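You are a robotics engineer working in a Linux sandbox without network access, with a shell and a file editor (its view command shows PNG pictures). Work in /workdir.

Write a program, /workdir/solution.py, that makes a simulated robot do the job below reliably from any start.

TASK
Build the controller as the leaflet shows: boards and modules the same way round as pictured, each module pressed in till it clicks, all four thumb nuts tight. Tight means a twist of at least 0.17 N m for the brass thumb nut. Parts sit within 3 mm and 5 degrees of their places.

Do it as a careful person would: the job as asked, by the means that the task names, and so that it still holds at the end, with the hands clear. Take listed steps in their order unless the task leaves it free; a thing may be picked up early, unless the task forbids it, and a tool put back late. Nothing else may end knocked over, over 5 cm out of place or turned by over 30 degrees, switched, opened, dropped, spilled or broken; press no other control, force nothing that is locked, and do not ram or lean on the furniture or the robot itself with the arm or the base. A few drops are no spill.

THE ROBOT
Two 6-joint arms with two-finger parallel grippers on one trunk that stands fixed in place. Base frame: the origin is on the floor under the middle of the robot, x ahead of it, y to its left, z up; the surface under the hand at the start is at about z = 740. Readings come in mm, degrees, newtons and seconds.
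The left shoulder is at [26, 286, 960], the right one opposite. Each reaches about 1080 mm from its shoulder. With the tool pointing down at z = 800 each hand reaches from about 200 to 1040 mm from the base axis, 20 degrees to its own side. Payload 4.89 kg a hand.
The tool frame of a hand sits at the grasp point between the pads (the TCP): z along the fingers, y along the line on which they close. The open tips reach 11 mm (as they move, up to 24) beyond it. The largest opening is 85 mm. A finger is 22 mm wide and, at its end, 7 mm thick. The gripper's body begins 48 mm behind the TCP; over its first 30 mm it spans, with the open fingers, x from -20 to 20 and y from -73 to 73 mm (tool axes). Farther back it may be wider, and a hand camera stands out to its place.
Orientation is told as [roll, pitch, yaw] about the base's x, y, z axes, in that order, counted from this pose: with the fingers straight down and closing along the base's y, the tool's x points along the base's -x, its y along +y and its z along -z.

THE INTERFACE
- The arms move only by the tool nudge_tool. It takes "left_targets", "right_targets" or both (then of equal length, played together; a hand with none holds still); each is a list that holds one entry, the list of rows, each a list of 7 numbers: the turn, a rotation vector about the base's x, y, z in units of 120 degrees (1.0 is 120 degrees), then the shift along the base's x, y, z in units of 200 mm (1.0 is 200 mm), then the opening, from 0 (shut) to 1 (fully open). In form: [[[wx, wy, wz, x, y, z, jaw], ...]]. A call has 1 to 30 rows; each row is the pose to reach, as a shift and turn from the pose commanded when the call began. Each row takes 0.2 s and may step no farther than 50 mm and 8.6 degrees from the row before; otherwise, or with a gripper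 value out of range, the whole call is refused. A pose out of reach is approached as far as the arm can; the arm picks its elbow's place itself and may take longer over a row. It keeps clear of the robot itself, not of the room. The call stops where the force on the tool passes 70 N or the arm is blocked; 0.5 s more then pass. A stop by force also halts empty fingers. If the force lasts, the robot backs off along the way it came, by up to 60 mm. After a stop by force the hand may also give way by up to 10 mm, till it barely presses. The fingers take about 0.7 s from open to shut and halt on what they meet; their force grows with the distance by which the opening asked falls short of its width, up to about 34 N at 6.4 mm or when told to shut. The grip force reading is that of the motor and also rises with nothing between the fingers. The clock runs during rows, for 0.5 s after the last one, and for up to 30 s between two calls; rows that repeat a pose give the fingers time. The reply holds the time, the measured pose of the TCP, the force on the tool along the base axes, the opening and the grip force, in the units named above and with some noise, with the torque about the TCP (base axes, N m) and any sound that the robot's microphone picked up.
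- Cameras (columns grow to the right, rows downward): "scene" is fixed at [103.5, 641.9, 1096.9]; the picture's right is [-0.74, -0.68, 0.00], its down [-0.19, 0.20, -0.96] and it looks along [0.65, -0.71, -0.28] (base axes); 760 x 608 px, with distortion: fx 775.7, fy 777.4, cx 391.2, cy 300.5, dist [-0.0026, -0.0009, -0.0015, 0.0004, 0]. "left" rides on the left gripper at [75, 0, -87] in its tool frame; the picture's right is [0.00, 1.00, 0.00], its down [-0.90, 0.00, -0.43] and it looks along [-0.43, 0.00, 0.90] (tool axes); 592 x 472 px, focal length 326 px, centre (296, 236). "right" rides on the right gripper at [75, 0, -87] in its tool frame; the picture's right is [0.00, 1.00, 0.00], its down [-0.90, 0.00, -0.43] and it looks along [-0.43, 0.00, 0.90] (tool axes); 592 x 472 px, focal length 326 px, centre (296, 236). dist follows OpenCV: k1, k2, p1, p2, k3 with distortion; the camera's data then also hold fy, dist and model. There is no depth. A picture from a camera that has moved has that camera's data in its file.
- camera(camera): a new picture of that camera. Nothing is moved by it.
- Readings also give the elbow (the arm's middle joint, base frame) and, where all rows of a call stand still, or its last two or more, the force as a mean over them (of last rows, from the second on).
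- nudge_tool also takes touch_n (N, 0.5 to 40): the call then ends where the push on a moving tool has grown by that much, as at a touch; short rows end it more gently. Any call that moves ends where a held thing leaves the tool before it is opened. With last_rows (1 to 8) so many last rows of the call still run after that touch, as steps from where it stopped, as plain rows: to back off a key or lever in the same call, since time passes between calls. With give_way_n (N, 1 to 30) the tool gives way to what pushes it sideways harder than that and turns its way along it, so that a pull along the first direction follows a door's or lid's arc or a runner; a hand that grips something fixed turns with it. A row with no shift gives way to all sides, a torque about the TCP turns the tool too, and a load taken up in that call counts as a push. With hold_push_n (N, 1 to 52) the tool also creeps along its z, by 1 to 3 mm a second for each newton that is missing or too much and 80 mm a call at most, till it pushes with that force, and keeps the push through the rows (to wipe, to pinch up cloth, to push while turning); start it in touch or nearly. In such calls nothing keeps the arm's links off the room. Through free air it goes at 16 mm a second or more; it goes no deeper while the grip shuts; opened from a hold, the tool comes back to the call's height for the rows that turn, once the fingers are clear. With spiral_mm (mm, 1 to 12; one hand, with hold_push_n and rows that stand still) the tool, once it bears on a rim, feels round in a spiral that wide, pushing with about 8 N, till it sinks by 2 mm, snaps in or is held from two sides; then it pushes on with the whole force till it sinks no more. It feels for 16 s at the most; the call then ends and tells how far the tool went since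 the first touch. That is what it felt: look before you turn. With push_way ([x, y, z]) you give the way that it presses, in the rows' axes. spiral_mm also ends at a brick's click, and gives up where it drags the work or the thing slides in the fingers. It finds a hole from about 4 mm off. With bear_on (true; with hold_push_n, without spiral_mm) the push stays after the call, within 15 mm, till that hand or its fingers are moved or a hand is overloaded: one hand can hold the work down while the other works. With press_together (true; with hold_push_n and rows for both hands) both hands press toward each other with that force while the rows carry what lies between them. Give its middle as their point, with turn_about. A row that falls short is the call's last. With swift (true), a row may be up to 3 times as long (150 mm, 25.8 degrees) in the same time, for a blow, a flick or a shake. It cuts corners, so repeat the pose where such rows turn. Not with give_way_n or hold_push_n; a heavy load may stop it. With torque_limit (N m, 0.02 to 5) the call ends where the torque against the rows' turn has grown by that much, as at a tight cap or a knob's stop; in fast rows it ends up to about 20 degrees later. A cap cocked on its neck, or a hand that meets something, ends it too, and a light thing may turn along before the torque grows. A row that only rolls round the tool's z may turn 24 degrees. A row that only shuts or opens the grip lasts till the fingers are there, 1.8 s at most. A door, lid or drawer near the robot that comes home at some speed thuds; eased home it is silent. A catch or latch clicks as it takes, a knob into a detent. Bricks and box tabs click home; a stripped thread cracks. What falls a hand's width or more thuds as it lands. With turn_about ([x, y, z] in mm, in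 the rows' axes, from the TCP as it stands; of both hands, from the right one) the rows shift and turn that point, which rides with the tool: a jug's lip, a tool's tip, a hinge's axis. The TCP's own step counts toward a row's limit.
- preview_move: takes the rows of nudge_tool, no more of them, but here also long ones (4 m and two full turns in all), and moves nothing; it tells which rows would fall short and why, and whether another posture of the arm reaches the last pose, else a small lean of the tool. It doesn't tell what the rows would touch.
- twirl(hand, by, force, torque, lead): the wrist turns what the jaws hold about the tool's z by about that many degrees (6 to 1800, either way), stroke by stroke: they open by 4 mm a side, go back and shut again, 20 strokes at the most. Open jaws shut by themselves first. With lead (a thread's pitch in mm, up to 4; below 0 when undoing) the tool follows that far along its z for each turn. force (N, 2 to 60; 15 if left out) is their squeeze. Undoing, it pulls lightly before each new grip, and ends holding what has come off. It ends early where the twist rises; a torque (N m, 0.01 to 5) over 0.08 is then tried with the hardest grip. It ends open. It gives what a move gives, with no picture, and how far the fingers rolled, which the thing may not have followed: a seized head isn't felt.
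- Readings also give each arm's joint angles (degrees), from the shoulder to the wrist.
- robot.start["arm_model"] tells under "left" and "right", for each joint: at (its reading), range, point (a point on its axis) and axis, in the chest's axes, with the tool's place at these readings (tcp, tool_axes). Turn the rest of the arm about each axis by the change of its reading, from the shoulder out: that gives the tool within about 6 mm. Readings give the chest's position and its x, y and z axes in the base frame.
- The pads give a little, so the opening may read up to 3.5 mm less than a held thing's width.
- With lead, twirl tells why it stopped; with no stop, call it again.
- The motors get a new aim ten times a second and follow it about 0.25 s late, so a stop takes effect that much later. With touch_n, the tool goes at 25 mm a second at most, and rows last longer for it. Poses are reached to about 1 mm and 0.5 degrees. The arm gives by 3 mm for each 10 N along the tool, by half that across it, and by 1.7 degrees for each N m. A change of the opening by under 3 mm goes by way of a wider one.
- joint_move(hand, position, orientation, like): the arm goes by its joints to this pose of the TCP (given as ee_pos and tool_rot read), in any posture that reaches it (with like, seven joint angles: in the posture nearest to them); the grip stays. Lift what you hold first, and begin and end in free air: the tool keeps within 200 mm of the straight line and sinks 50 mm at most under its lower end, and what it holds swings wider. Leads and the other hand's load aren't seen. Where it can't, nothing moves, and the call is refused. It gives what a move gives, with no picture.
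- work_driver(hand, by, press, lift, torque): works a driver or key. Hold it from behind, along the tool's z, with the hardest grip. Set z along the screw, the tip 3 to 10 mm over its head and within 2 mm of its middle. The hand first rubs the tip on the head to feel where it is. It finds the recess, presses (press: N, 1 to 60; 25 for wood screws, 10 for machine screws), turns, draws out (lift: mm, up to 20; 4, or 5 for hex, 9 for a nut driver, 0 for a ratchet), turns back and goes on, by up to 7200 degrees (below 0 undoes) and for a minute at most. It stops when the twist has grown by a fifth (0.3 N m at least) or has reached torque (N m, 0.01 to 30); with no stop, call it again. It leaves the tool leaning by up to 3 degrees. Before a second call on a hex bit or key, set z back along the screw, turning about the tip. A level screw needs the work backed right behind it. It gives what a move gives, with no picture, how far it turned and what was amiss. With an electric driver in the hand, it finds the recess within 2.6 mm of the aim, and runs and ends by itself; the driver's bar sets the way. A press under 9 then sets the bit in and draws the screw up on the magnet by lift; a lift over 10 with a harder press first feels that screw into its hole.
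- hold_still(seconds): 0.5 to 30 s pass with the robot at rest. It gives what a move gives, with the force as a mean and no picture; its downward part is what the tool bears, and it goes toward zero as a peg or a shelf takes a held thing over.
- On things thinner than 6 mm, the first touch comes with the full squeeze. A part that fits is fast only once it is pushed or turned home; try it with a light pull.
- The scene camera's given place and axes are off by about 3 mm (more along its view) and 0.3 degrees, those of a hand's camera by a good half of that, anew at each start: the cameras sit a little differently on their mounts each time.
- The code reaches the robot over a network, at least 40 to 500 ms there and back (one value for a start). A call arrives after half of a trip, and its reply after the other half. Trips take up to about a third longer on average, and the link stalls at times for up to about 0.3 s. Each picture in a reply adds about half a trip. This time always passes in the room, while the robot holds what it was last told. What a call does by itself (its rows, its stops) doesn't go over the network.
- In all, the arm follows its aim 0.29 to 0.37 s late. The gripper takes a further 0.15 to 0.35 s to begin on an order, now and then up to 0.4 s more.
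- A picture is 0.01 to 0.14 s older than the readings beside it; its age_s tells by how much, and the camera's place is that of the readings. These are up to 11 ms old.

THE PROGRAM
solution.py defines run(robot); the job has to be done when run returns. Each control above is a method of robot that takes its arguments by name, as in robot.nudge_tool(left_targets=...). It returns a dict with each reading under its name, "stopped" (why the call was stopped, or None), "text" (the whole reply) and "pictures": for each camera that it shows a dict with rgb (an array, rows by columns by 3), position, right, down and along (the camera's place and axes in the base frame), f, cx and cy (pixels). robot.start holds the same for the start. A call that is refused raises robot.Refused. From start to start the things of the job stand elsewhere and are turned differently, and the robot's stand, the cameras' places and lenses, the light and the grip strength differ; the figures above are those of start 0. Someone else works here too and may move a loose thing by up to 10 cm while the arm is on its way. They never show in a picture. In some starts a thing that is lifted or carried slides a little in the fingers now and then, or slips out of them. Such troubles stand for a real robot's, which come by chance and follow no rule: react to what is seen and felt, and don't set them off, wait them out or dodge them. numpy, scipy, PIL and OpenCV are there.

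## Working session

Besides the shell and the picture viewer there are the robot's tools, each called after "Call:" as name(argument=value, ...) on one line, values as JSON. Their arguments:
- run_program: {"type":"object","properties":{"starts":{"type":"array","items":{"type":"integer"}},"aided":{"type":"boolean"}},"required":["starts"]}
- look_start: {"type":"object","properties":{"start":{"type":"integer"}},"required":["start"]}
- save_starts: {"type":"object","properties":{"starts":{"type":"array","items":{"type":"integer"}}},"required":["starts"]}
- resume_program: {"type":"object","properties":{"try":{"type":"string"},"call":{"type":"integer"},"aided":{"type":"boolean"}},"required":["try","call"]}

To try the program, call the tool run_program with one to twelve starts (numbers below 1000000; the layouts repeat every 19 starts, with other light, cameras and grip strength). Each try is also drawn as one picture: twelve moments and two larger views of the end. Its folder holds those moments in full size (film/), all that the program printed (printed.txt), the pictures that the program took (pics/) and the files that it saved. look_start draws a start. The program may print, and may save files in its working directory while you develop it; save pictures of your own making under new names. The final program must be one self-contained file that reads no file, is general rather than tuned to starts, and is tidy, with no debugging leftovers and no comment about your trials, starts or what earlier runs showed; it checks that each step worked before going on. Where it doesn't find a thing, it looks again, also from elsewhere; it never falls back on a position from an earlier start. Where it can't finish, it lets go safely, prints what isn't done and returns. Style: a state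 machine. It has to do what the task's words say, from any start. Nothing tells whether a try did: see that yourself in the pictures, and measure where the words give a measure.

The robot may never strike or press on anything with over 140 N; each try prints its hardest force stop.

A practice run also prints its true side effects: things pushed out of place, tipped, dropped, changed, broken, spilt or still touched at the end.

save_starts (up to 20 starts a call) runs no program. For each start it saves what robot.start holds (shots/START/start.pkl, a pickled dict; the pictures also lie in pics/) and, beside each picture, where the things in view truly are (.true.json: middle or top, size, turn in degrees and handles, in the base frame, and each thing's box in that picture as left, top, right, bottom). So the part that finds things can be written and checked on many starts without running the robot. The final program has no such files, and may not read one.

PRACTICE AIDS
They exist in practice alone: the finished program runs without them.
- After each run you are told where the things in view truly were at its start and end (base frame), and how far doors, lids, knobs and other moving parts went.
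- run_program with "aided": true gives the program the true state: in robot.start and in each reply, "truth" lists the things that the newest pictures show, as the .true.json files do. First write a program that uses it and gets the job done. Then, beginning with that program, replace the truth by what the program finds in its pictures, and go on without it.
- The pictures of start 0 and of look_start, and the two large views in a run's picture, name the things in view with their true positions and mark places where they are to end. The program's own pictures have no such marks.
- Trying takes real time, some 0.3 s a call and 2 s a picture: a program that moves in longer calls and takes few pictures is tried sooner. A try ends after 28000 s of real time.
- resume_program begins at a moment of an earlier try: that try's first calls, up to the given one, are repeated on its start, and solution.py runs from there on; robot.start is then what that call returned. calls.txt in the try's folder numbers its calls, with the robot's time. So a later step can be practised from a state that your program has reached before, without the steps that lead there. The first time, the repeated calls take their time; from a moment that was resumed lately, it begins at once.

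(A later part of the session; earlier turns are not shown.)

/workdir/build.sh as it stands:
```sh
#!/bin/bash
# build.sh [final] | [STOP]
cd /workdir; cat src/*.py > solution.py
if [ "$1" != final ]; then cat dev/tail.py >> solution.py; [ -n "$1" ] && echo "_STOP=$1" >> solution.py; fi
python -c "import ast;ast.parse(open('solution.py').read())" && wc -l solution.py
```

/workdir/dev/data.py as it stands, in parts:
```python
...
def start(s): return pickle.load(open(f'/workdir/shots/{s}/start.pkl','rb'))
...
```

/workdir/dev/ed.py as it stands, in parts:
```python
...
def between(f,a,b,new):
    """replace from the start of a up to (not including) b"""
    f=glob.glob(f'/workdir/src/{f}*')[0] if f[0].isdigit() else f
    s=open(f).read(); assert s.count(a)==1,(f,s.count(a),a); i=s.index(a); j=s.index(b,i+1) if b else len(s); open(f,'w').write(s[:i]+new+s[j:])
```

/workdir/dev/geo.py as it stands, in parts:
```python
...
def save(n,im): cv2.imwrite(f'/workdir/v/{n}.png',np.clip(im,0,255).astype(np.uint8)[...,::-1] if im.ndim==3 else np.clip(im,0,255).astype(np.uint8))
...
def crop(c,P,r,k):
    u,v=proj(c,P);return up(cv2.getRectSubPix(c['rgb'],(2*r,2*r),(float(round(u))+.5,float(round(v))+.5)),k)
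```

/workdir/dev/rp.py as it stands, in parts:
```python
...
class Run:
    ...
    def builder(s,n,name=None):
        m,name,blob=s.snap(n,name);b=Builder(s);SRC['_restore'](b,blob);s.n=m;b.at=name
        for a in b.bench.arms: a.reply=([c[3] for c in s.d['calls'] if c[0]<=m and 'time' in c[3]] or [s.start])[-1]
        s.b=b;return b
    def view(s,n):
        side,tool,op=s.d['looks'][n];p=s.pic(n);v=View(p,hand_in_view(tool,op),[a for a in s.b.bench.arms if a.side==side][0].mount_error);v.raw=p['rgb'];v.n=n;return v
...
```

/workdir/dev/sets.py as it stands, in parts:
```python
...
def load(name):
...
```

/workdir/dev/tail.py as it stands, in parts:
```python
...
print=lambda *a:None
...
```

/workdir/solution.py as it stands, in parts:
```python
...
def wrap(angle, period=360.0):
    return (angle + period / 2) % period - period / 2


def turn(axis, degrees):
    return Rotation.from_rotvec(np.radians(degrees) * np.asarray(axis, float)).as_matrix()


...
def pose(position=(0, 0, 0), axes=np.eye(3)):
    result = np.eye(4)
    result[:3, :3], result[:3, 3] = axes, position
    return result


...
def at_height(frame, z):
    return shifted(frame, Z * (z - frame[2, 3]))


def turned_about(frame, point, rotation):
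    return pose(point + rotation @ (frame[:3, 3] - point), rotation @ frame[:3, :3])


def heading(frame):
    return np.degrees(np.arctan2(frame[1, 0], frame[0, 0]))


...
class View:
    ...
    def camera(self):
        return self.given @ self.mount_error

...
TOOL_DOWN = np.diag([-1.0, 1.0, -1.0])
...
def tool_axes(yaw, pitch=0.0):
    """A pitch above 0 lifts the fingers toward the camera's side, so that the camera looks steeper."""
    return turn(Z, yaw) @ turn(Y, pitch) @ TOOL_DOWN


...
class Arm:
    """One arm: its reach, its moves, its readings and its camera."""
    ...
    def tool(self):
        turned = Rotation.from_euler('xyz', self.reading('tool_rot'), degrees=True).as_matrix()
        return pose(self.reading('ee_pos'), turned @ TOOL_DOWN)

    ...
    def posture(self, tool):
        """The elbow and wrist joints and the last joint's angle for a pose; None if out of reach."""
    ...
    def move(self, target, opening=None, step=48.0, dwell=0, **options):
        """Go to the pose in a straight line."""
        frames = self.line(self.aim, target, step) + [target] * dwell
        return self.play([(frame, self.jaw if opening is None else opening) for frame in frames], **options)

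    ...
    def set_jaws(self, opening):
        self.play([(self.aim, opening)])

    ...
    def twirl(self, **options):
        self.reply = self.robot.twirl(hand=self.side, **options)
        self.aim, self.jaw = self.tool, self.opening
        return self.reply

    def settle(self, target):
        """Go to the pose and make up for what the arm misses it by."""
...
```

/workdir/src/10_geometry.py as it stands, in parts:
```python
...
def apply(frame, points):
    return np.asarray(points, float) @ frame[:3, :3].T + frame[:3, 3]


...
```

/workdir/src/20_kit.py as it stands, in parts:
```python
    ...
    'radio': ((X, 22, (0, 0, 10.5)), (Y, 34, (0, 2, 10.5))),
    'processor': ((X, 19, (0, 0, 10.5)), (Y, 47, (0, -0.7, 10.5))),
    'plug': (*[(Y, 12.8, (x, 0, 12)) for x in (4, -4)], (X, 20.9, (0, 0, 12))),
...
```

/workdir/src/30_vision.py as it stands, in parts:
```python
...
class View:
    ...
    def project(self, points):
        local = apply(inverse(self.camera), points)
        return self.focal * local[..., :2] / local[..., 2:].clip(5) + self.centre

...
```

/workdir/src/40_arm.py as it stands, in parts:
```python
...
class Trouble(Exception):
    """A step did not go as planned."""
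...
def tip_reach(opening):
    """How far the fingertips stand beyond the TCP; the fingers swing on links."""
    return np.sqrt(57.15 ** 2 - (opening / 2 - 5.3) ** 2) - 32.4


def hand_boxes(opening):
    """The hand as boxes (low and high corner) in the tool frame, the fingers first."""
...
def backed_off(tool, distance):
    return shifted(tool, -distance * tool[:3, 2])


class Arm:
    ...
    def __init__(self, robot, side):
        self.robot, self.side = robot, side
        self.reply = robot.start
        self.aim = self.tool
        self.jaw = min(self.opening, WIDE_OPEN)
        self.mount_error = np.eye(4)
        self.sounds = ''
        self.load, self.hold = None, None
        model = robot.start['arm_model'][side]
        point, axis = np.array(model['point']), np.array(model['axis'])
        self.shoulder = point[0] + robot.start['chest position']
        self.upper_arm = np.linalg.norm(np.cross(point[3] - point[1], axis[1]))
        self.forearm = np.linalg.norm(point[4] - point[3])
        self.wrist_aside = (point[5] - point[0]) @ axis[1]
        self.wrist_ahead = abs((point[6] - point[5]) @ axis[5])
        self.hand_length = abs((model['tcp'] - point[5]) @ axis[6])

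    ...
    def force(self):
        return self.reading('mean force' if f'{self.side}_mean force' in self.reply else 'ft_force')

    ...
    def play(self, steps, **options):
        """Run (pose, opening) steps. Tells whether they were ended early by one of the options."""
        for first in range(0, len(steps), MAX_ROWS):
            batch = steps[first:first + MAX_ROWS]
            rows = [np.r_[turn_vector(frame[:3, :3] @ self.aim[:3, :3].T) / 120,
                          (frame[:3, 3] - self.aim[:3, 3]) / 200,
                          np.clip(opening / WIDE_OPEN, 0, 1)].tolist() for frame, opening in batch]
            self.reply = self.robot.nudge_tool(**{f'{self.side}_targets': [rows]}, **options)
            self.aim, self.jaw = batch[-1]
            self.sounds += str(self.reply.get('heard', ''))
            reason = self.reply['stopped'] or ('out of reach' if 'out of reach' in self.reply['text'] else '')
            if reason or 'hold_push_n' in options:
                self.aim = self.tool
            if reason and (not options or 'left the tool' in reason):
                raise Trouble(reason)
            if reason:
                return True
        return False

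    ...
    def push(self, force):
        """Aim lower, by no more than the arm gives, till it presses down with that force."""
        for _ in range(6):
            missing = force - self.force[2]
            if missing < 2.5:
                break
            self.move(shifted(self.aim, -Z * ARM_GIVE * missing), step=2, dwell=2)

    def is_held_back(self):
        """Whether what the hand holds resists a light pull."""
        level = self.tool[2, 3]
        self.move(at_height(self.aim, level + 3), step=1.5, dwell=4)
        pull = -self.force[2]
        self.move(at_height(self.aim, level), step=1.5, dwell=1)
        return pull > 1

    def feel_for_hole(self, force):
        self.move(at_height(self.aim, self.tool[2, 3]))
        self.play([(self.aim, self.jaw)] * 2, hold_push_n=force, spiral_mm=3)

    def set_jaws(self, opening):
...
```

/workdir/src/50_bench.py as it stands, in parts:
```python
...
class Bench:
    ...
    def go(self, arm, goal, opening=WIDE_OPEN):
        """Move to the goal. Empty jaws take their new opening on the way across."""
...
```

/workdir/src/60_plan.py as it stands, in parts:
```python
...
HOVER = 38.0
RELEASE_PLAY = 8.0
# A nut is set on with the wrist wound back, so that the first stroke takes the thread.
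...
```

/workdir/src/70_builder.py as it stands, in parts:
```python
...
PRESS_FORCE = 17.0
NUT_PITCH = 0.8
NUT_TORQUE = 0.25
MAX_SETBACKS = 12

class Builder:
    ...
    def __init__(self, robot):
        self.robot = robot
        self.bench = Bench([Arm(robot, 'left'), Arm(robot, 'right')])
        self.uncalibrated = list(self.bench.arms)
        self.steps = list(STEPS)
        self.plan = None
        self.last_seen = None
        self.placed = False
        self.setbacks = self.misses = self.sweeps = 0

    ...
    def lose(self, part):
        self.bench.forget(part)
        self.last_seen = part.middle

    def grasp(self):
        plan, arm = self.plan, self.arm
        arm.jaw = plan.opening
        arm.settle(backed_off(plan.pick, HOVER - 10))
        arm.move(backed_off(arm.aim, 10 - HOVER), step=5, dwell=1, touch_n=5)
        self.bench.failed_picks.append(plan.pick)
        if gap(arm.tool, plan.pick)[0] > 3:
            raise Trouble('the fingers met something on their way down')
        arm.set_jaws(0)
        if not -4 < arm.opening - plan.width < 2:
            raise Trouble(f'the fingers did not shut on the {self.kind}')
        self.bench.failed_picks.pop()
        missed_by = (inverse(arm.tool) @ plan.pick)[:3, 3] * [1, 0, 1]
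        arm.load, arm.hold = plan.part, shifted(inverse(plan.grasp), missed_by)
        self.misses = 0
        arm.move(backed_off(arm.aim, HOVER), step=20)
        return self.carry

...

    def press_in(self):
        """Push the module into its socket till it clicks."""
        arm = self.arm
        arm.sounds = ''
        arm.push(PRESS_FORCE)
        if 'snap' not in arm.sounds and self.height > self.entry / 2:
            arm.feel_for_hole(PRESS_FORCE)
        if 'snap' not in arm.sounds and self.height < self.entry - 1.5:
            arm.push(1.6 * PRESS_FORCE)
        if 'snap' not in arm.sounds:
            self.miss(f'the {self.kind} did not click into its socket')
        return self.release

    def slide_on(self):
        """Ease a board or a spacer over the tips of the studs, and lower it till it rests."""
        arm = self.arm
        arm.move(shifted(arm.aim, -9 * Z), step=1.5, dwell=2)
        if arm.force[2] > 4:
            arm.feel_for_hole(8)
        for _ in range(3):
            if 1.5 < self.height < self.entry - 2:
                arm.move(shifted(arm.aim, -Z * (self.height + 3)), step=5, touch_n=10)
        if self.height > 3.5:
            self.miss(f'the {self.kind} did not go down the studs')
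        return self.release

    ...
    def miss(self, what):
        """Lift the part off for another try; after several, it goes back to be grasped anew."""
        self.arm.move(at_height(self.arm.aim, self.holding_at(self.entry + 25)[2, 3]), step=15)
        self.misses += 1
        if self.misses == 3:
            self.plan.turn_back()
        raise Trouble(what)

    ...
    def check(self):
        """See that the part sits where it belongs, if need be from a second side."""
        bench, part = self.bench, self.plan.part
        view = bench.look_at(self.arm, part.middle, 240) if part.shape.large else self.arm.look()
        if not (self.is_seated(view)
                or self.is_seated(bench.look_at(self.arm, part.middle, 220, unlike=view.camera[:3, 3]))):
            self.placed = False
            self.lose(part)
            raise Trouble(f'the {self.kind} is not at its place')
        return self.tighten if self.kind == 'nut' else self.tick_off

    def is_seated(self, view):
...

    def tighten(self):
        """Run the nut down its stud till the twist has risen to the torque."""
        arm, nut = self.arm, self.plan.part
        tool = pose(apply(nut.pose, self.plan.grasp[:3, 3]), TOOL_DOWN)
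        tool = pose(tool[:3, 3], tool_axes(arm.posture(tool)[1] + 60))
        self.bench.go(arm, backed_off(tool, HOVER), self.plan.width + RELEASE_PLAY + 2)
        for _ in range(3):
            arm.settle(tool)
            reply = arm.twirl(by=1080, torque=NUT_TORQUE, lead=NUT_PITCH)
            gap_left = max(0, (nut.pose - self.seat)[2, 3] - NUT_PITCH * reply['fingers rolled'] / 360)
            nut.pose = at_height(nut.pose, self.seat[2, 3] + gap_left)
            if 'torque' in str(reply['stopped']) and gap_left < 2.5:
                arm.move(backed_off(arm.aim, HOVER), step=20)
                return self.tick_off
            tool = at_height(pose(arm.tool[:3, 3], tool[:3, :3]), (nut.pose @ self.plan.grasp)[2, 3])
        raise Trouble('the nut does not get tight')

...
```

View /workdir/runs/013_start17/film.png

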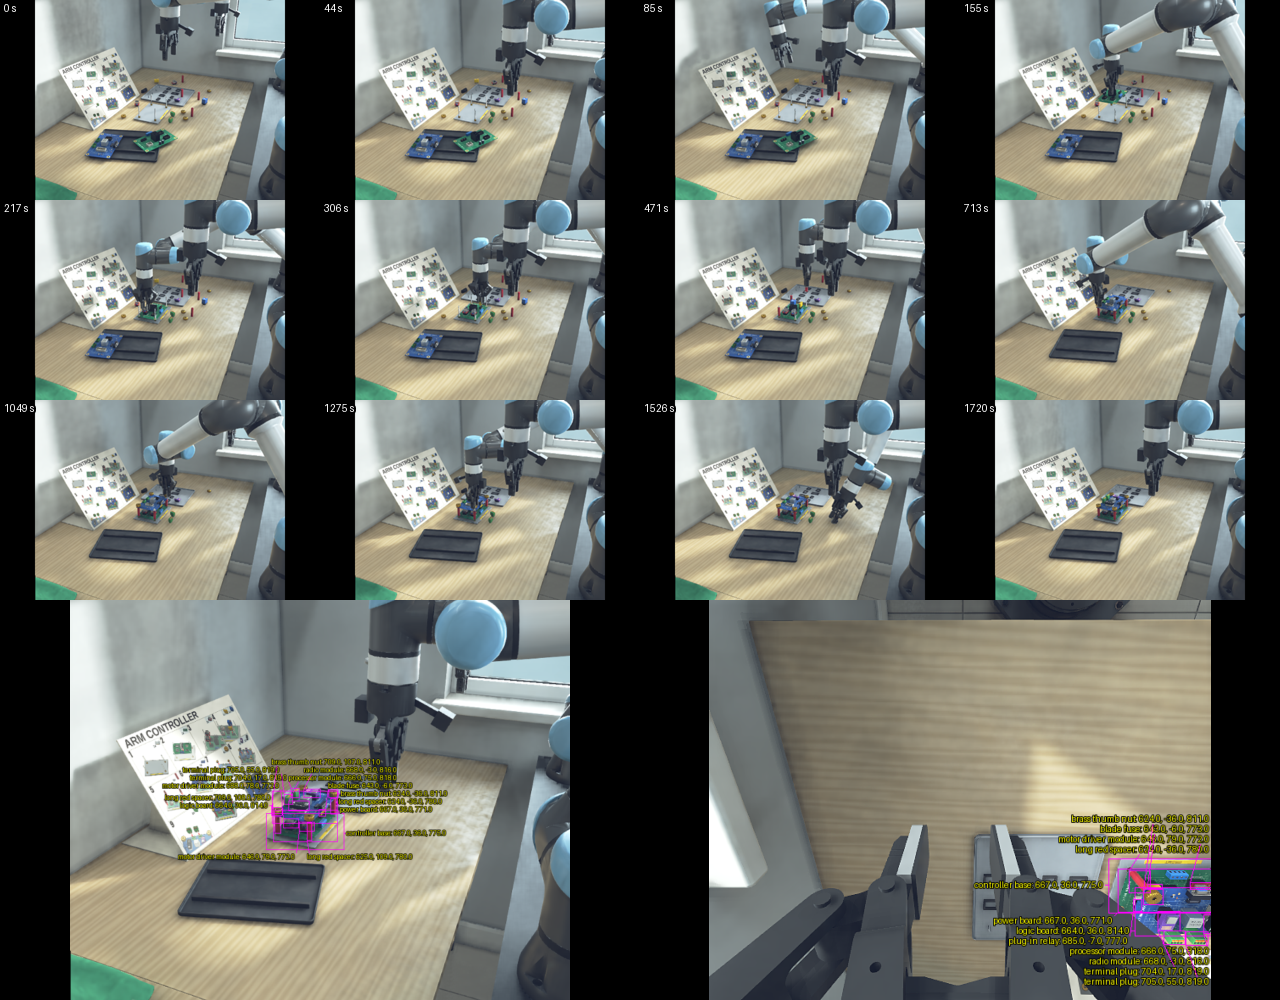

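```bash
cd /workdir && export OMP_NUM_THREADS=1 && cat > /tmp/t2.py <<'E'
import pickle,glob,numpy as np
d=pickle.load(open('runs/013_start16/rec.pkl','rb'));t=0
for c in d['calls']:
    r=c[3]
    if c[1]=='twirl': print(c[0],round(r['time']-t),{k:v for k,v in r.items() if not k.startswith(('left','right','chest','text','truth','time'))},[l for l in r['text'].split('\n') if not l.startswith(('left','right','chest','time','fingers','strokes','stopped'))])
    t=r.get('time',t)
for f in sorted(glob.glob('runs/01[123]*/rec.pkl')):
    d=pickle.load(open(f,'rb'))
    print(f[5:16],[round(float(np.percentile([c[3][s+'_gripper_force'] for c in d['calls'] if s+'_gripper_force' in c[3]],97)),1) for s in('left','right')],end='; ')
E
python /tmp/t2.py
```

```text
357 67 {'stopped': None, 'fingers rolled': 1080.0, 'strokes': 7} []
363 66 {'stopped': None, 'fingers rolled': 878.0, 'strokes': 7} []
369 72 {'stopped': None, 'fingers rolled': 681.0, 'strokes': 8} []
375 63 {'stopped': None, 'fingers rolled': 930.0, 'strokes': 6} []
381 70 {'stopped': None, 'fingers rolled': 807.0, 'strokes': 7} []
387 79 {'stopped': None, 'fingers rolled': 808.0, 'strokes': 8} []
396 79 {'stopped': None, 'fingers rolled': 808.0, 'strokes': 8} []
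402 13 {'stopped': 'the twist at the wrist rose to the torque asked for', 'fingers rolled': 8.0, 'strokes': 2} []
439 66 {'stopped': None, 'fingers rolled': 1080.0, 'strokes': 7} []
445 73 {'stopped': 'the twist at the wrist rose to the torque asked for', 'fingers rolled': 842.0, 'strokes': 8} []
484 65 {'stopped': None, 'fingers rolled': 1080.0, 'strokes': 7} []
490 65 {'stopped': None, 'fingers rolled': 878.0, 'strokes': 7} []
496 14 {'stopped': 'the twist at the wrist rose to the torque asked for', 'fingers rolled': 18.0, 'strokes': 2} []
532 67 {'stopped': None, 'fingers rolled': 1080.0, 'strokes': 7} []
538 66 {'stopped': None, 'fingers rolled': 878.0, 'strokes': 7} []
540 16 {'stopped': 'the twist at the wrist rose to the torque asked for', 'fingers rolled': 54.0, 'strokes': 2} []
011_start0/ [34.0, 34.0]; 011_start1/ [32.0, 32.2]; 011_start17 [34.7, 35.2]; 011_start2/ [45.0, 45.3]; 011_start3/ [35.6, 36.3]; 011_start4/ [36.0, 36.2]; 011_start6/ [42.0, 42.2]; 011_start8/ [30.1, 30.2]; 012_start0/ [33.6, 34.1]; 012_start17 [35.2, 35.1]; 012_start4/ [36.2, 36.2]; 012_start8/ [30.0, 30.2]; 013_start13 [31.0, 31.2]; 013_start16 [23.8, 24.2]; 013_start17 [35.1, 35.2]; 013_start5/ [30.0, 30.2]; 
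```

```bash
cd /workdir && cat src/*.py > solution.py && cat >> solution.py <<'E'

def run(robot):
    arm=min([Arm(robot,'left'),Arm(robot,'right')],key=lambda a:a.tool[2,3]);t0=arm.tool
    def nut():
        T=robot.camera(camera=arm.side)['truth']
        n=min([t for t in T if 'nut' in t['name']],key=lambda t:np.linalg.norm(t['centre']-t0[:3,3]));return n['yaw'],n['centre'][2],[t['yaw'] for t in T if 'base' in t['name']][0]
    def mom(n=5):
        m=[]
        for _ in range(n): m.append(robot.hold_still(seconds=.5)[arm.side+'_moment'][2])
        return round(float(np.mean(m)),3)
    t0=pose(t0[:3,3],tool_axes(arm.posture(pose(t0[:3,3],TOOL_DOWN))[1]+60))
    for tq in (0.12,0.2):
        for _ in range(3):
            arm.settle(at_height(t0,833));r=arm.twirl(by=1080,torque=tq,lead=.8);print('twirl',tq,r['stopped'],r['fingers rolled'],nut())
            if r['stopped']: break
    arm.settle(at_height(t0,832));print('free',mom(10));arm.set_jaws(0);print('shut',mom());h=heading(arm.tool)
    for i in range(14):
        arm.move(turned_about(arm.aim,arm.aim[:3,3],turn(Z,-(.5 if i<6 else 4))),dwell=1);print(round(wrap(heading(arm.tool)-h),1),mom(),nut())
    arm.set_jaws(34);arm.set_jaws(0)
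    for i in range(12):
        arm.move(turned_about(arm.aim,arm.aim[:3,3],turn(Z,(.5 if i<4 else 3))),dwell=1);print('undo',round(wrap(heading(arm.tool)-h),1),mom(),nut())
    arm.set_jaws(34);arm.set_jaws(0)
    for i in range(14):
        arm.move(turned_about(arm.aim,arm.aim[:3,3],turn(Z,-2.5)),dwell=1);print('redo',round(wrap(heading(arm.tool)-h),1),mom(),nut())
    arm.set_jaws(34)
E
```

```text
(no output)
```

Call:
resume_program(try="013_start16", call=357, aided=true)

```text
start 16: the program ran to its end; ended at 1309 s after 320 calls; force stops 0; side effects: none; picture: runs/014_start16/film.png
truly, at the start (base frame, mm): controller base middle [708.0, 62.0, 775.0], turned 6.0 degrees; power board middle [542.0, 362.0, 768.0], turned 79.0 degrees; logic board middle [684.0, 365.0, 765.0], turned 95.0 degrees; long red spacer middle [444.0, -194.0, 763.0], turned -134.0 degrees; long red spacer middle [960.0, -207.0, 763.0], turned -12.0 degrees; long red spacer middle [862.0, -183.0, 763.0], turned 61.0 degrees; long red spacer middle [543.0, -312.0, 763.0], turned 73.0 degrees; motor driver module middle [438.0, -34.0, 753.0], turned 109.0 degrees; motor driver module middle [621.0, -363.0, 753.0], turned 121.0 degrees; plug-in relay middle [613.0, -261.0, 762.0], turned 165.0 degrees; blade fuse middle [528.0, 2.0, 754.0], turned -97.0 degrees; processor module middle [595.0, -66.0, 752.0], turned -169.0 degrees; radio module middle [828.0, -367.0, 750.0], turned 20.0 degrees; terminal plug middle [750.0, -252.0, 756.0], turned -84.0 degrees; terminal plug middle [551.0, 107.0, 752.0], turned 51.0 degrees; brass thumb nut middle [436.0, -291.0, 746.0], turned -176.0 degrees
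truly, at the end (base frame, mm): controller base middle [708.0, 61.0, 775.0], turned 7.0 degrees; power board middle [708.0, 61.0, 771.0], turned 7.0 degrees; logic board middle [708.0, 58.0, 814.0], turned 7.0 degrees; long red spacer middle [774.0, 111.0, 780.0], turned -114.0 degrees; long red spacer middle [641.0, 11.0, 780.0], turned -56.0 degrees; long red spacer middle [631.0, 94.0, 780.0], turned 68.0 degrees; motor driver module middle [664.0, 77.0, 772.0], turned 7.0 degrees; plug-in relay middle [748.0, 85.0, 777.0], turned 7.0 degrees; blade fuse middle [753.0, 43.0, 773.0], turned 7.0 degrees; processor module middle [595.0, -66.0, 752.0], turned -169.0 degrees; radio module middle [828.0, -367.0, 750.0], turned 20.0 degrees; terminal plug middle [750.0, -252.0, 756.0], turned -84.0 degrees; terminal plug middle [551.0, 107.0, 752.0], turned 51.0 degrees; brass thumb nut middle [631.0, 94.0, 811.0], turned -29.0 degrees; brass thumb nut middle [699.0, -357.0, 746.0], turned -156.0 degrees; brass thumb nut middle [563.0, -258.0, 751.0], turned -26.0 degrees
twirl 0.12 the twist at the wrist rose to the torque asked for 796.0 (-18.0, 811.0, 7.0)
twirl 0.2 the twist at the wrist rose to the torque asked for 8.0 (-26.0, 811.0, 7.0)
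free 0.002
shut 0.016
-0.3 0.02 (-26.0, 811.0, 7.0)
-0.9 0.004 (-26.0, 811.0, 7.0)
-1.4 0.02 (-26.0, 811.0, 7.0)
-1.8 0.026 (-26.0, 811.0, 7.0)
-2.3 -0.004 (-26.0, 811.0, 7.0)
-2.8 -0.01 (-26.0, 811.0, 7.0)
-6.9 -0.038 (-26.0, 811.0, 7.0)
-10.9 -0.01 (-26.0, 811.0, 7.0)
-15.0 0.058 (-26.0, 811.0, 7.0)
-18.8 0.066 (-27.0, 811.0, 7.0)
-22.9 0.07 (-28.0, 811.0, 7.0)
-26.8 0.052 (-28.0, 811.0, 7.0)
-30.8 0.04 (-28.0, 811.0, 7.0)
-35.0 -0.018 (-28.0, 811.0, 7.0)
undo -34.9 -0.02 (-28.0, 811.0, 7.0)
undo -34.4 -0.03 (-28.0, 811.0, 7.0)
undo -33.8 -0.03 (-27.0, 811.0, 7.0)
undo -33.3 -0.048 (-27.0, 811.0, 7.0)
undo -30.2 -0.034 (-27.0, 811.0, 7.0)
undo -27.4 -0.024 (-26.0, 811.0, 7.0)
undo -24.4 0.012 (-26.0, 811.0, 7.0)
undo -21.2 0.04 (-26.0, 811.0, 7.0)
undo -18.1 0.06 (-26.0, 811.0, 7.0)
undo -15.5 0.048 (-26.0, 811.0, 7.0)
undo -12.3 -0.024 (-26.0, 811.0, 7.0)
undo -9.4 -0.04 (-24.0, 811.0, 7.0)
redo -11.5 0.052 (-25.0, 811.0, 7.0)
redo -14.0 0.07 (-25.0, 811.0, 7.0)
redo -16.3 0.054 (-26.0, 811.0, 7.0)
redo -18.7 0.084 (-28.0, 811.0, 7.0)
redo -21.1 0.068 (-28.0, 811.0, 7.0)
redo -23.7 0.08 (-29.0, 811.0, 7.0)
redo -26.2 0.044 (-29.0, 811.0, 7.0)
redo -28.7 0.066 (-30.0, 811.0, 7.0)
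redo -31.4 0.022 (-30.0, 811.0, 7.0)
redo -33.9 0.012 (-30.0, 811.0, 7.0)
redo -36.2 0.006 (-30.0, 811.0, 7.0)
redo -39.0 -0.028 (-30.0, 811.0, 7.0)
redo -41.7 -0.04 (-30.0, 811.0, 7.0)
redo -43.8 -0.016 (-29.0, 811.0, 7.0)
```

```bash
cd /workdir && export OMP_NUM_THREADS=1 && awk '/DONE 14/{f=1} /DONE 16/{f=0} f' runs/013_start17/trace.txt | cut -c1-210; cat > /tmp/t2.py <<'E'
import pickle,glob,numpy as np,collections
for f in sorted(glob.glob('runs/013*/rec.pkl')):
    d=pickle.load(open(f,'rb'));L={}
    for c in d['calls']:
        for t in c[3].get('truth',[]):
            if t['centre'][2]>765 and ('module' in t['name'] or 'plug' in t['name'] or 'fuse' in t['name']): L[t['name'][:5]]=(t['centre'][2],t['tilt'])
    print(f[5:16],L)
E
python /tmp/t2.py; grep -h "press_in #" runs/013*/trace.txt | sed -E 's/.*height ([-0-9.]+) F.* ([-0-9.]+) *\]/\1:\2/' | tr '\n' ' '
```

```text
DONE 14 radio t=1496
  approach #558 t=1496 cpu 4.8 right processor [ 829.  -191.   749.1] h-9 t86 w47/61 final=False lean 31 cost 13.7 err [0.  1.  0.1] yaw 0.7 tilt 85.8/87
  grasp #562 t=1504 cpu 0.0 w 47.6
  carry #570 t=1520 cpu 0.6
      hold #572 processor  d [-0.4  0.5  0.1] r 3.3 m 0.71,0.62 before err [-0.2  0.5  0.1] yaw 142.9 tilt 89.8/91 after err [-0.1  1.1  0.2] yaw -11.5 tilt 93.1/91
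  set_down #577 t=1531 cpu 0.0 height 0.3 F [-0.2  0.5  0.6]
      #578 nudge_tool stop=touch heard=None F=[-0.2, 0.5, 0.6] w=47.6 at=[457.4, 37.9, 766.2] 
  release #578 t=1533 cpu 0.0
  approach #581 t=1538 cpu 4.5 right processor [450.   34.4 749.1] h30 t86 w47/61 final=False lean 41 cost 13.7 err [-0.   0.4  0.1] yaw -0.5 tilt 85.8/87
  grasp #585 t=1544 cpu 0.0 w 47.5
  carry #593 t=1560 cpu 0.3
      hold #595 processor  d [-0.   0.5 -0.3] r -0.3 m 0.62,0.77 before err [-0.5 -0.2  0.7] yaw 0.3 tilt 0.4/1 after err [-1.   0.1  1. ] yaw 0.3 tilt 0.5/1
  set_down #600 t=1572 cpu 0.0 height 0.4 F [-0.8  0.9 -0.4]
      #601 nudge_tool stop=touch heard=None F=[-0.8, 0.9, -0.4] w=47.5 at=[456.7, -38.5, 764.6] 
  release #601 t=1574 cpu 0.0
  approach #604 t=1579 cpu 1.8 right processor [468.9 -30.5 750.3] h30 t0 w47/61 final=True lean 0 cost 11.3 err [-0.1  0.5  0.3] yaw 0.5 tilt 0.0/0
  grasp #608 t=1585 cpu 0.0 w 47.0
  carry #616 t=1599 cpu 0.9
      locate #618 logic board d [ 0.5 -0.1] -0.1 m 0.91,0.84,0.79 err [0.1 0.5 0.5] yaw 0.3 tilt 0.0/0
      hold #620 processor  d [-0.  -0.2 -0.7] r -0.8 m 0.65,0.47 before err [-0.2 -0.2 -2.4] yaw 0.2 tilt 0.0/4 after err [-0.3 -0.3 -1.6] yaw 0.2 tilt 0.8/4
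      locate #620 logic board d [-0.2  0.2] 0.2 m 0.91,0.86,0.59 err [-0.1  0.7  0.5] yaw 0.4 tilt 0.0/0
  press_in #625 t=1614 cpu 0.0 height -1.1 F [ 0.5  -6.35 15.39]
      #628 nudge_tool stop=None heard=snap F=[1.0, -3.8, 11.8] w=47.0 at=[666.7, 73.0, 837.4] 
  release #629 t=1622 cpu 0.0
  check #632 t=1626 cpu 0.2 off [ 0.4 -0.6  0. ] err [ 0.5  0.2 -0.9] yaw 1.8 tilt 0.0/3
      locate #633 logic board d [-0.3  0.2] 0.2 m 0.87,0.89,0.68 err [-0.4  0.9  0.5] yaw 0.6 tilt 0.0/0
DONE 15 processor t=1626
  approach #633 t=1626 cpu 1.2 right plug [556.3  80.3 752.3] h-98 t0 w21/35 final=True lean 0 cost 13.5 err [0.3 0.3 0.3] yaw 0.5 tilt 0.0/0
  grasp #637 t=1633 cpu 0.0 w 21.1
  carry #645 t=1646 cpu 1.0
      locate #647 logic board d [ 0.1 -0.3] -0.2 m 0.88,0.91,0.80 err [-0.3  0.7  0.5] yaw 0.4 tilt 0.0/0
      hold #649 plug  d [-0.1  0.1 -1. ] r -0.7 m 0.77,0.75 before err [-0.9  0.4  0.1] yaw -0.5 tilt 0.2/1 after err [-0.8  0.5  1.1] yaw -0.5 tilt 0.7/1
      locate #649 logic board d [-0.  -0.1] -0.0 m 0.87,0.79,0.80 err [-0.3  0.6  0.5] yaw 0.4 tilt 0.0/0
  press_in #654 t=1658 cpu 0.0 height -0.5 F [-5.4  -5.87 16.7 ]
      #656 nudge_tool stop=None heard=snap F=[-1.7, -2.1, 8.3] w=21.1 at=[703.5, 54.9, 845.2] 
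  release #658 t=1666 cpu 0.0
  check #661 t=1670 cpu 0.2 off [-0.3  0.1  0. ] err [-0.6  0.3  0.1] yaw 1.3 tilt 0.0/0
      locate #662 logic board d [-0.1 -0. ] 0.1 m 0.88,0.84,0.78 err [-0.4  0.6  0.5] yaw 0.5 tilt 0.0/0
013_start13 {'motor': (772.0, 0), 'blade': (773.0, 0), 'plug-': (777.0, 0), 'radio': (816.0, 0), 'proce': (817.0, 2), 'termi': (819.0, 0)}
013_start16 {'motor': (772.0, 0), 'blade': (773.0, 0), 'plug-': (777.0, 0), 'radio': (816.0, 0), 'proce': (817.0, 0), 'termi': (819.0, 0)}
013_start17 {'motor': (772.0, 0), 'blade': (773.0, 0), 'plug-': (777.0, 1), 'radio': (816.0, 0), 'proce': (818.0, 2), 'termi': (819.0, 0)}
013_start5/ {'motor': (772.0, 0), 'blade': (773.0, 0), 'plug-': (777.0, 0), 'radio': (816.0, 0), 'proce': (817.0, 0), 'termi': (819.0, 0)}
-1.2:17.9 -1.5:7.59 -0.0:16.66 -0.0:16.36 -0.4:16.76 -2.0:15.57 -0.4:16.38 -0.4:17.1 2.0:15.18 0.3:15.01 0.2:17.61 1.3:16.63 -0.4:15.98 -13.9:26.25 0.9:15.35 -0.6:15.74 0.1:14.91 0.3:14.7 0.1:14.97 0.1:16.4 -2.9:17.73 -1.1:15.39 -0.5:16.7 -0.6:16.54 0.0:17.7 0.1:16.94 0.0:17.54 0.2:15.65 -0.2:17.95 -0.8:15.68 1.0:18.72 -0.4:16.31 
```

```bash
cd /workdir && export OMP_NUM_THREADS=1 && cat > /tmp/t2.py <<'E'
from dev.rp import *
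r=Run('013_start17');b=r.builder(637);v=r.view(637);tool,op=r.d['looks'][637][1:]
k=3;im=up(np.clip(v.raw.astype(float)*1.8,0,255).astype(np.uint8),k)
for bx in hand_boxes(op)[[0,2,4]]:
    x=bx[1,0];P=[(x,bx[i,1],bx[j,2]) for i,j in((0,0),(0,1),(1,1),(1,0))];cv2.polylines(im,[((v.project(apply(tool,P))+.5)*k).astype(np.int32)],True,(255,255,0),1)
a=im[220*k:400*k,170*k:430*k]
s=pickle.load(open('shots/3/start.pkl','rb'));c=s['pictures']['scene']
save('a',np.hstack([a,np.clip(crop(c,np.array(s['left_ee_pos'])+[0,0,20],90,3)*2.,0,255)]))
E
python /tmp/t2.py; grep -B12 -A8 "height -13.9" runs/013*/trace.txt | cut -c1-220 | sed 's/^runs.013_//; s/.trace.txt//'
```

```text
start16-  press_in #558 t=2048 cpu 0.0 height -0.4 F [-4.4  -2.85 15.98]
start16-      #561 nudge_tool stop=None heard=snap F=[-3.3, 0.6, 11.2] w=34.4 at=[745.0, 65.4, 840.9] 
start16-  release #562 t=2057 cpu 0.0
start16-  check #565 t=2062 cpu 0.2 off [-0.  -0.2  0. ] err [ 0.1 -0.1  0.6] yaw -0.3 tilt 0.0/0
start16-      locate #566 logic board d [-0.2 -0.1] -0.0 m 0.85,0.88,0.77 err [-0.1 -1.   0.5] yaw 0.2 tilt 0.0/0
start16-DONE 14 radio t=2062
start16-  approach #566 t=2062 cpu 1.2 right processor [595.2 -66.2 750.3] h-169 t0 w47/61 final=True lean 0 cost 15.7 err [ 0.2 -0.2 -1.7] yaw 0.3 tilt 0.0/5
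start16-  grasp #570 t=2069 cpu 0.0 w 47.3
start16-  carry #578 t=2084 cpu 0.9
start16-      locate #580 logic board d [0.2 0.1] 0.2 m 0.86,0.83,0.85 err [ 0.1 -0.8  0.5] yaw 0.4 tilt 0.0/0
start16-      hold #582 processor  d [-0.   0.3 -0.6] r -0.3 m 0.63,0.36 before err [ 0.2 -0.9 -1.7] yaw 0.2 tilt 0.1/7 after err [ 0.2 -1.2 -1.1] yaw 0.2 tilt 0.2/7
start16-      locate #582 logic board d [ 0.2 -0.2] 0.0 m 0.84,0.80,0.66 err [ 0.3 -1.   0.5] yaw 0.4 tilt 0.0/0
start16:  press_in #587 t=2102 cpu 0.1 height -13.9 F [-5.18 -1.68 26.25]
start16-      #592 nudge_tool stop=None heard=snap F=[-4.8, -1.5, 15.5] w=47.4 at=[668.5, 54.6, 832.6] 
start16-  release #595 t=2119 cpu 0.0
start16-  check #598 t=2125 cpu 0.2 off [-0.1  0.2 -0. ] err [0.4 0.1 0.1] yaw 0.3 tilt 0.0/0
start16-      locate #599 logic board d [0.2 0. ] -0.1 m 0.80,0.61,0.69 err [ 0.5 -1.   0.5] yaw 0.3 tilt 0.0/0
start16-DONE 15 processor t=2125
start16-  approach #599 t=2125 cpu 1.4 right plug [ 750.3 -251.8  755. ] h-84 t0 w13/27 final=True lean 0 cost 10.1 err [ 0.3  0.2 -1. ] yaw -0.4 tilt 0.0/0
start16-  grasp #604 t=2139 cpu 0.0 w 13.3
start16-  carry #612 t=2154 cpu 1.3
```

View /workdir/v/a.png

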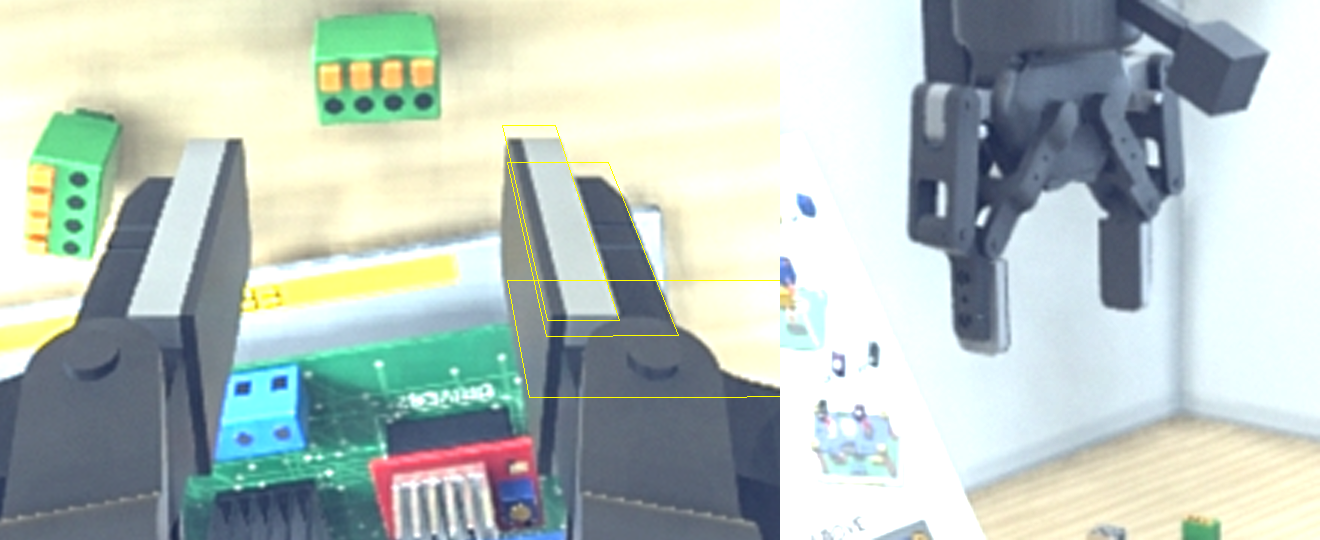

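```bash
cd /workdir && export OMP_NUM_THREADS=1 && python - <<'E'
from dev.ed import *
sub('20',"'processor': ((X, 19, (0, 0, 10.5)), (Y, 47, (0, -0.7, 10.5))),","'processor': ((X, 19, (0, 0, 10.5)),),")
sub('60','RELEASE_PLAY = 8.0','RELEASE_PLAY = 6.0')
between('40','        level = self.tool[2, 3]\n','    def feel_for_hole','''        level = self.tool[2, 3]
        for rise in (2, 4):
            self.move(at_height(self.aim, level + rise), step=1.5, dwell=4)
            resists = self.force[2] < -1.5
            if resists:
                break
        self.move(at_height(self.aim, level), step=1.5, dwell=1)
        return resists

''')
sub('70','NUT_TORQUE = 0.25\n','''# The twist asked for in one round after another (N m). A weak grip slips before the highest.
NUT_TORQUES = (0.25, 0.25, 0.25, 0.23, 0.21, 0.19)
''')
sub('70','''        for _ in range(3):
            arm.settle(tool)
            reply = arm.twirl(by=1080, torque=NUT_TORQUE,''','''        for torque in NUT_TORQUES:
            arm.settle(tool)
            reply = arm.twirl(by=1080, torque=torque,''')
sub('70','RELEASE_PLAY + 2)','RELEASE_PLAY + 4)')
between('70','    def press_in(self):','    def slide_on','''    def press_in(self):
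        """Push the module into its socket till it clicks, or as far as the grip allows."""
        arm = self.arm
        arm.push(PRESS_FORCE)
        if not arm.clicked and self.height > self.entry / 2:
            arm.feel_for_hole(PRESS_FORCE)
        if not arm.clicked and self.height > self.entry - 1.5:
            self.miss(f'the {self.kind} did not enter its socket')
        return self.release

''')
sub('40',"        self.sounds = ''\n","        self.clicked = False\n")
sub('40',"""            self.sounds += str(self.reply.get('heard', ''))
""","""            heard = str(self.reply.get('heard'))
            if 'snap' in heard or 'pop' in heard:
                self.clicked = heard.rfind('snap') > heard.rfind('pop')
""")
sub('70',"        self.misses = 0\n","        self.misses, arm.clicked = 0, False\n")
sub('70',"""        return self.tighten if self.kind == 'nut' else self.tick_off
""","""        if self.fitting == self.press_in and not self.arm.clicked:
            return self.press_home
        return self.tighten if self.kind == 'nut' else self.tick_off
""")
sub('70','''    def tighten(self):''','''    def press_home(self):
        """Press on the module's top with the shut fingertips till it clicks."""
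        arm, part = self.arm, self.plan.part
        top = pose(apply(part.pose, Z * part.shape.size[2]), (self.plan.goal @ self.plan.grasp)[:3, :3])
        self.bench.go(arm, backed_off(top, tip_reach(0) + 20))
        arm.set_jaws(0)
        arm.settle(backed_off(top, tip_reach(0) + 3))
        arm.push(2 * PRESS_FORCE)
        arm.move(backed_off(top, tip_reach(0) + 20), step=10)
        if not arm.clicked:
            self.placed = False
            self.lose(part)
            raise Trouble(f'the {self.kind} does not click')
        return self.tick_off

    def tighten(self):''')
sub('70','backed_off(top, tip_reach(0) + 20))\n        arm.set_jaws','backed_off(top, tip_reach(0) + 20), arm.jaw)\n        arm.set_jaws')
sub('70','''            self.placed = False
            self.lose(part)''','''            self.lose(part)''',0)
sub('70','''        self.last_seen = part.middle

''','''        self.last_seen, self.placed = part.middle, False

''')
E
./build.sh
```

```text
1815 solution.py
```

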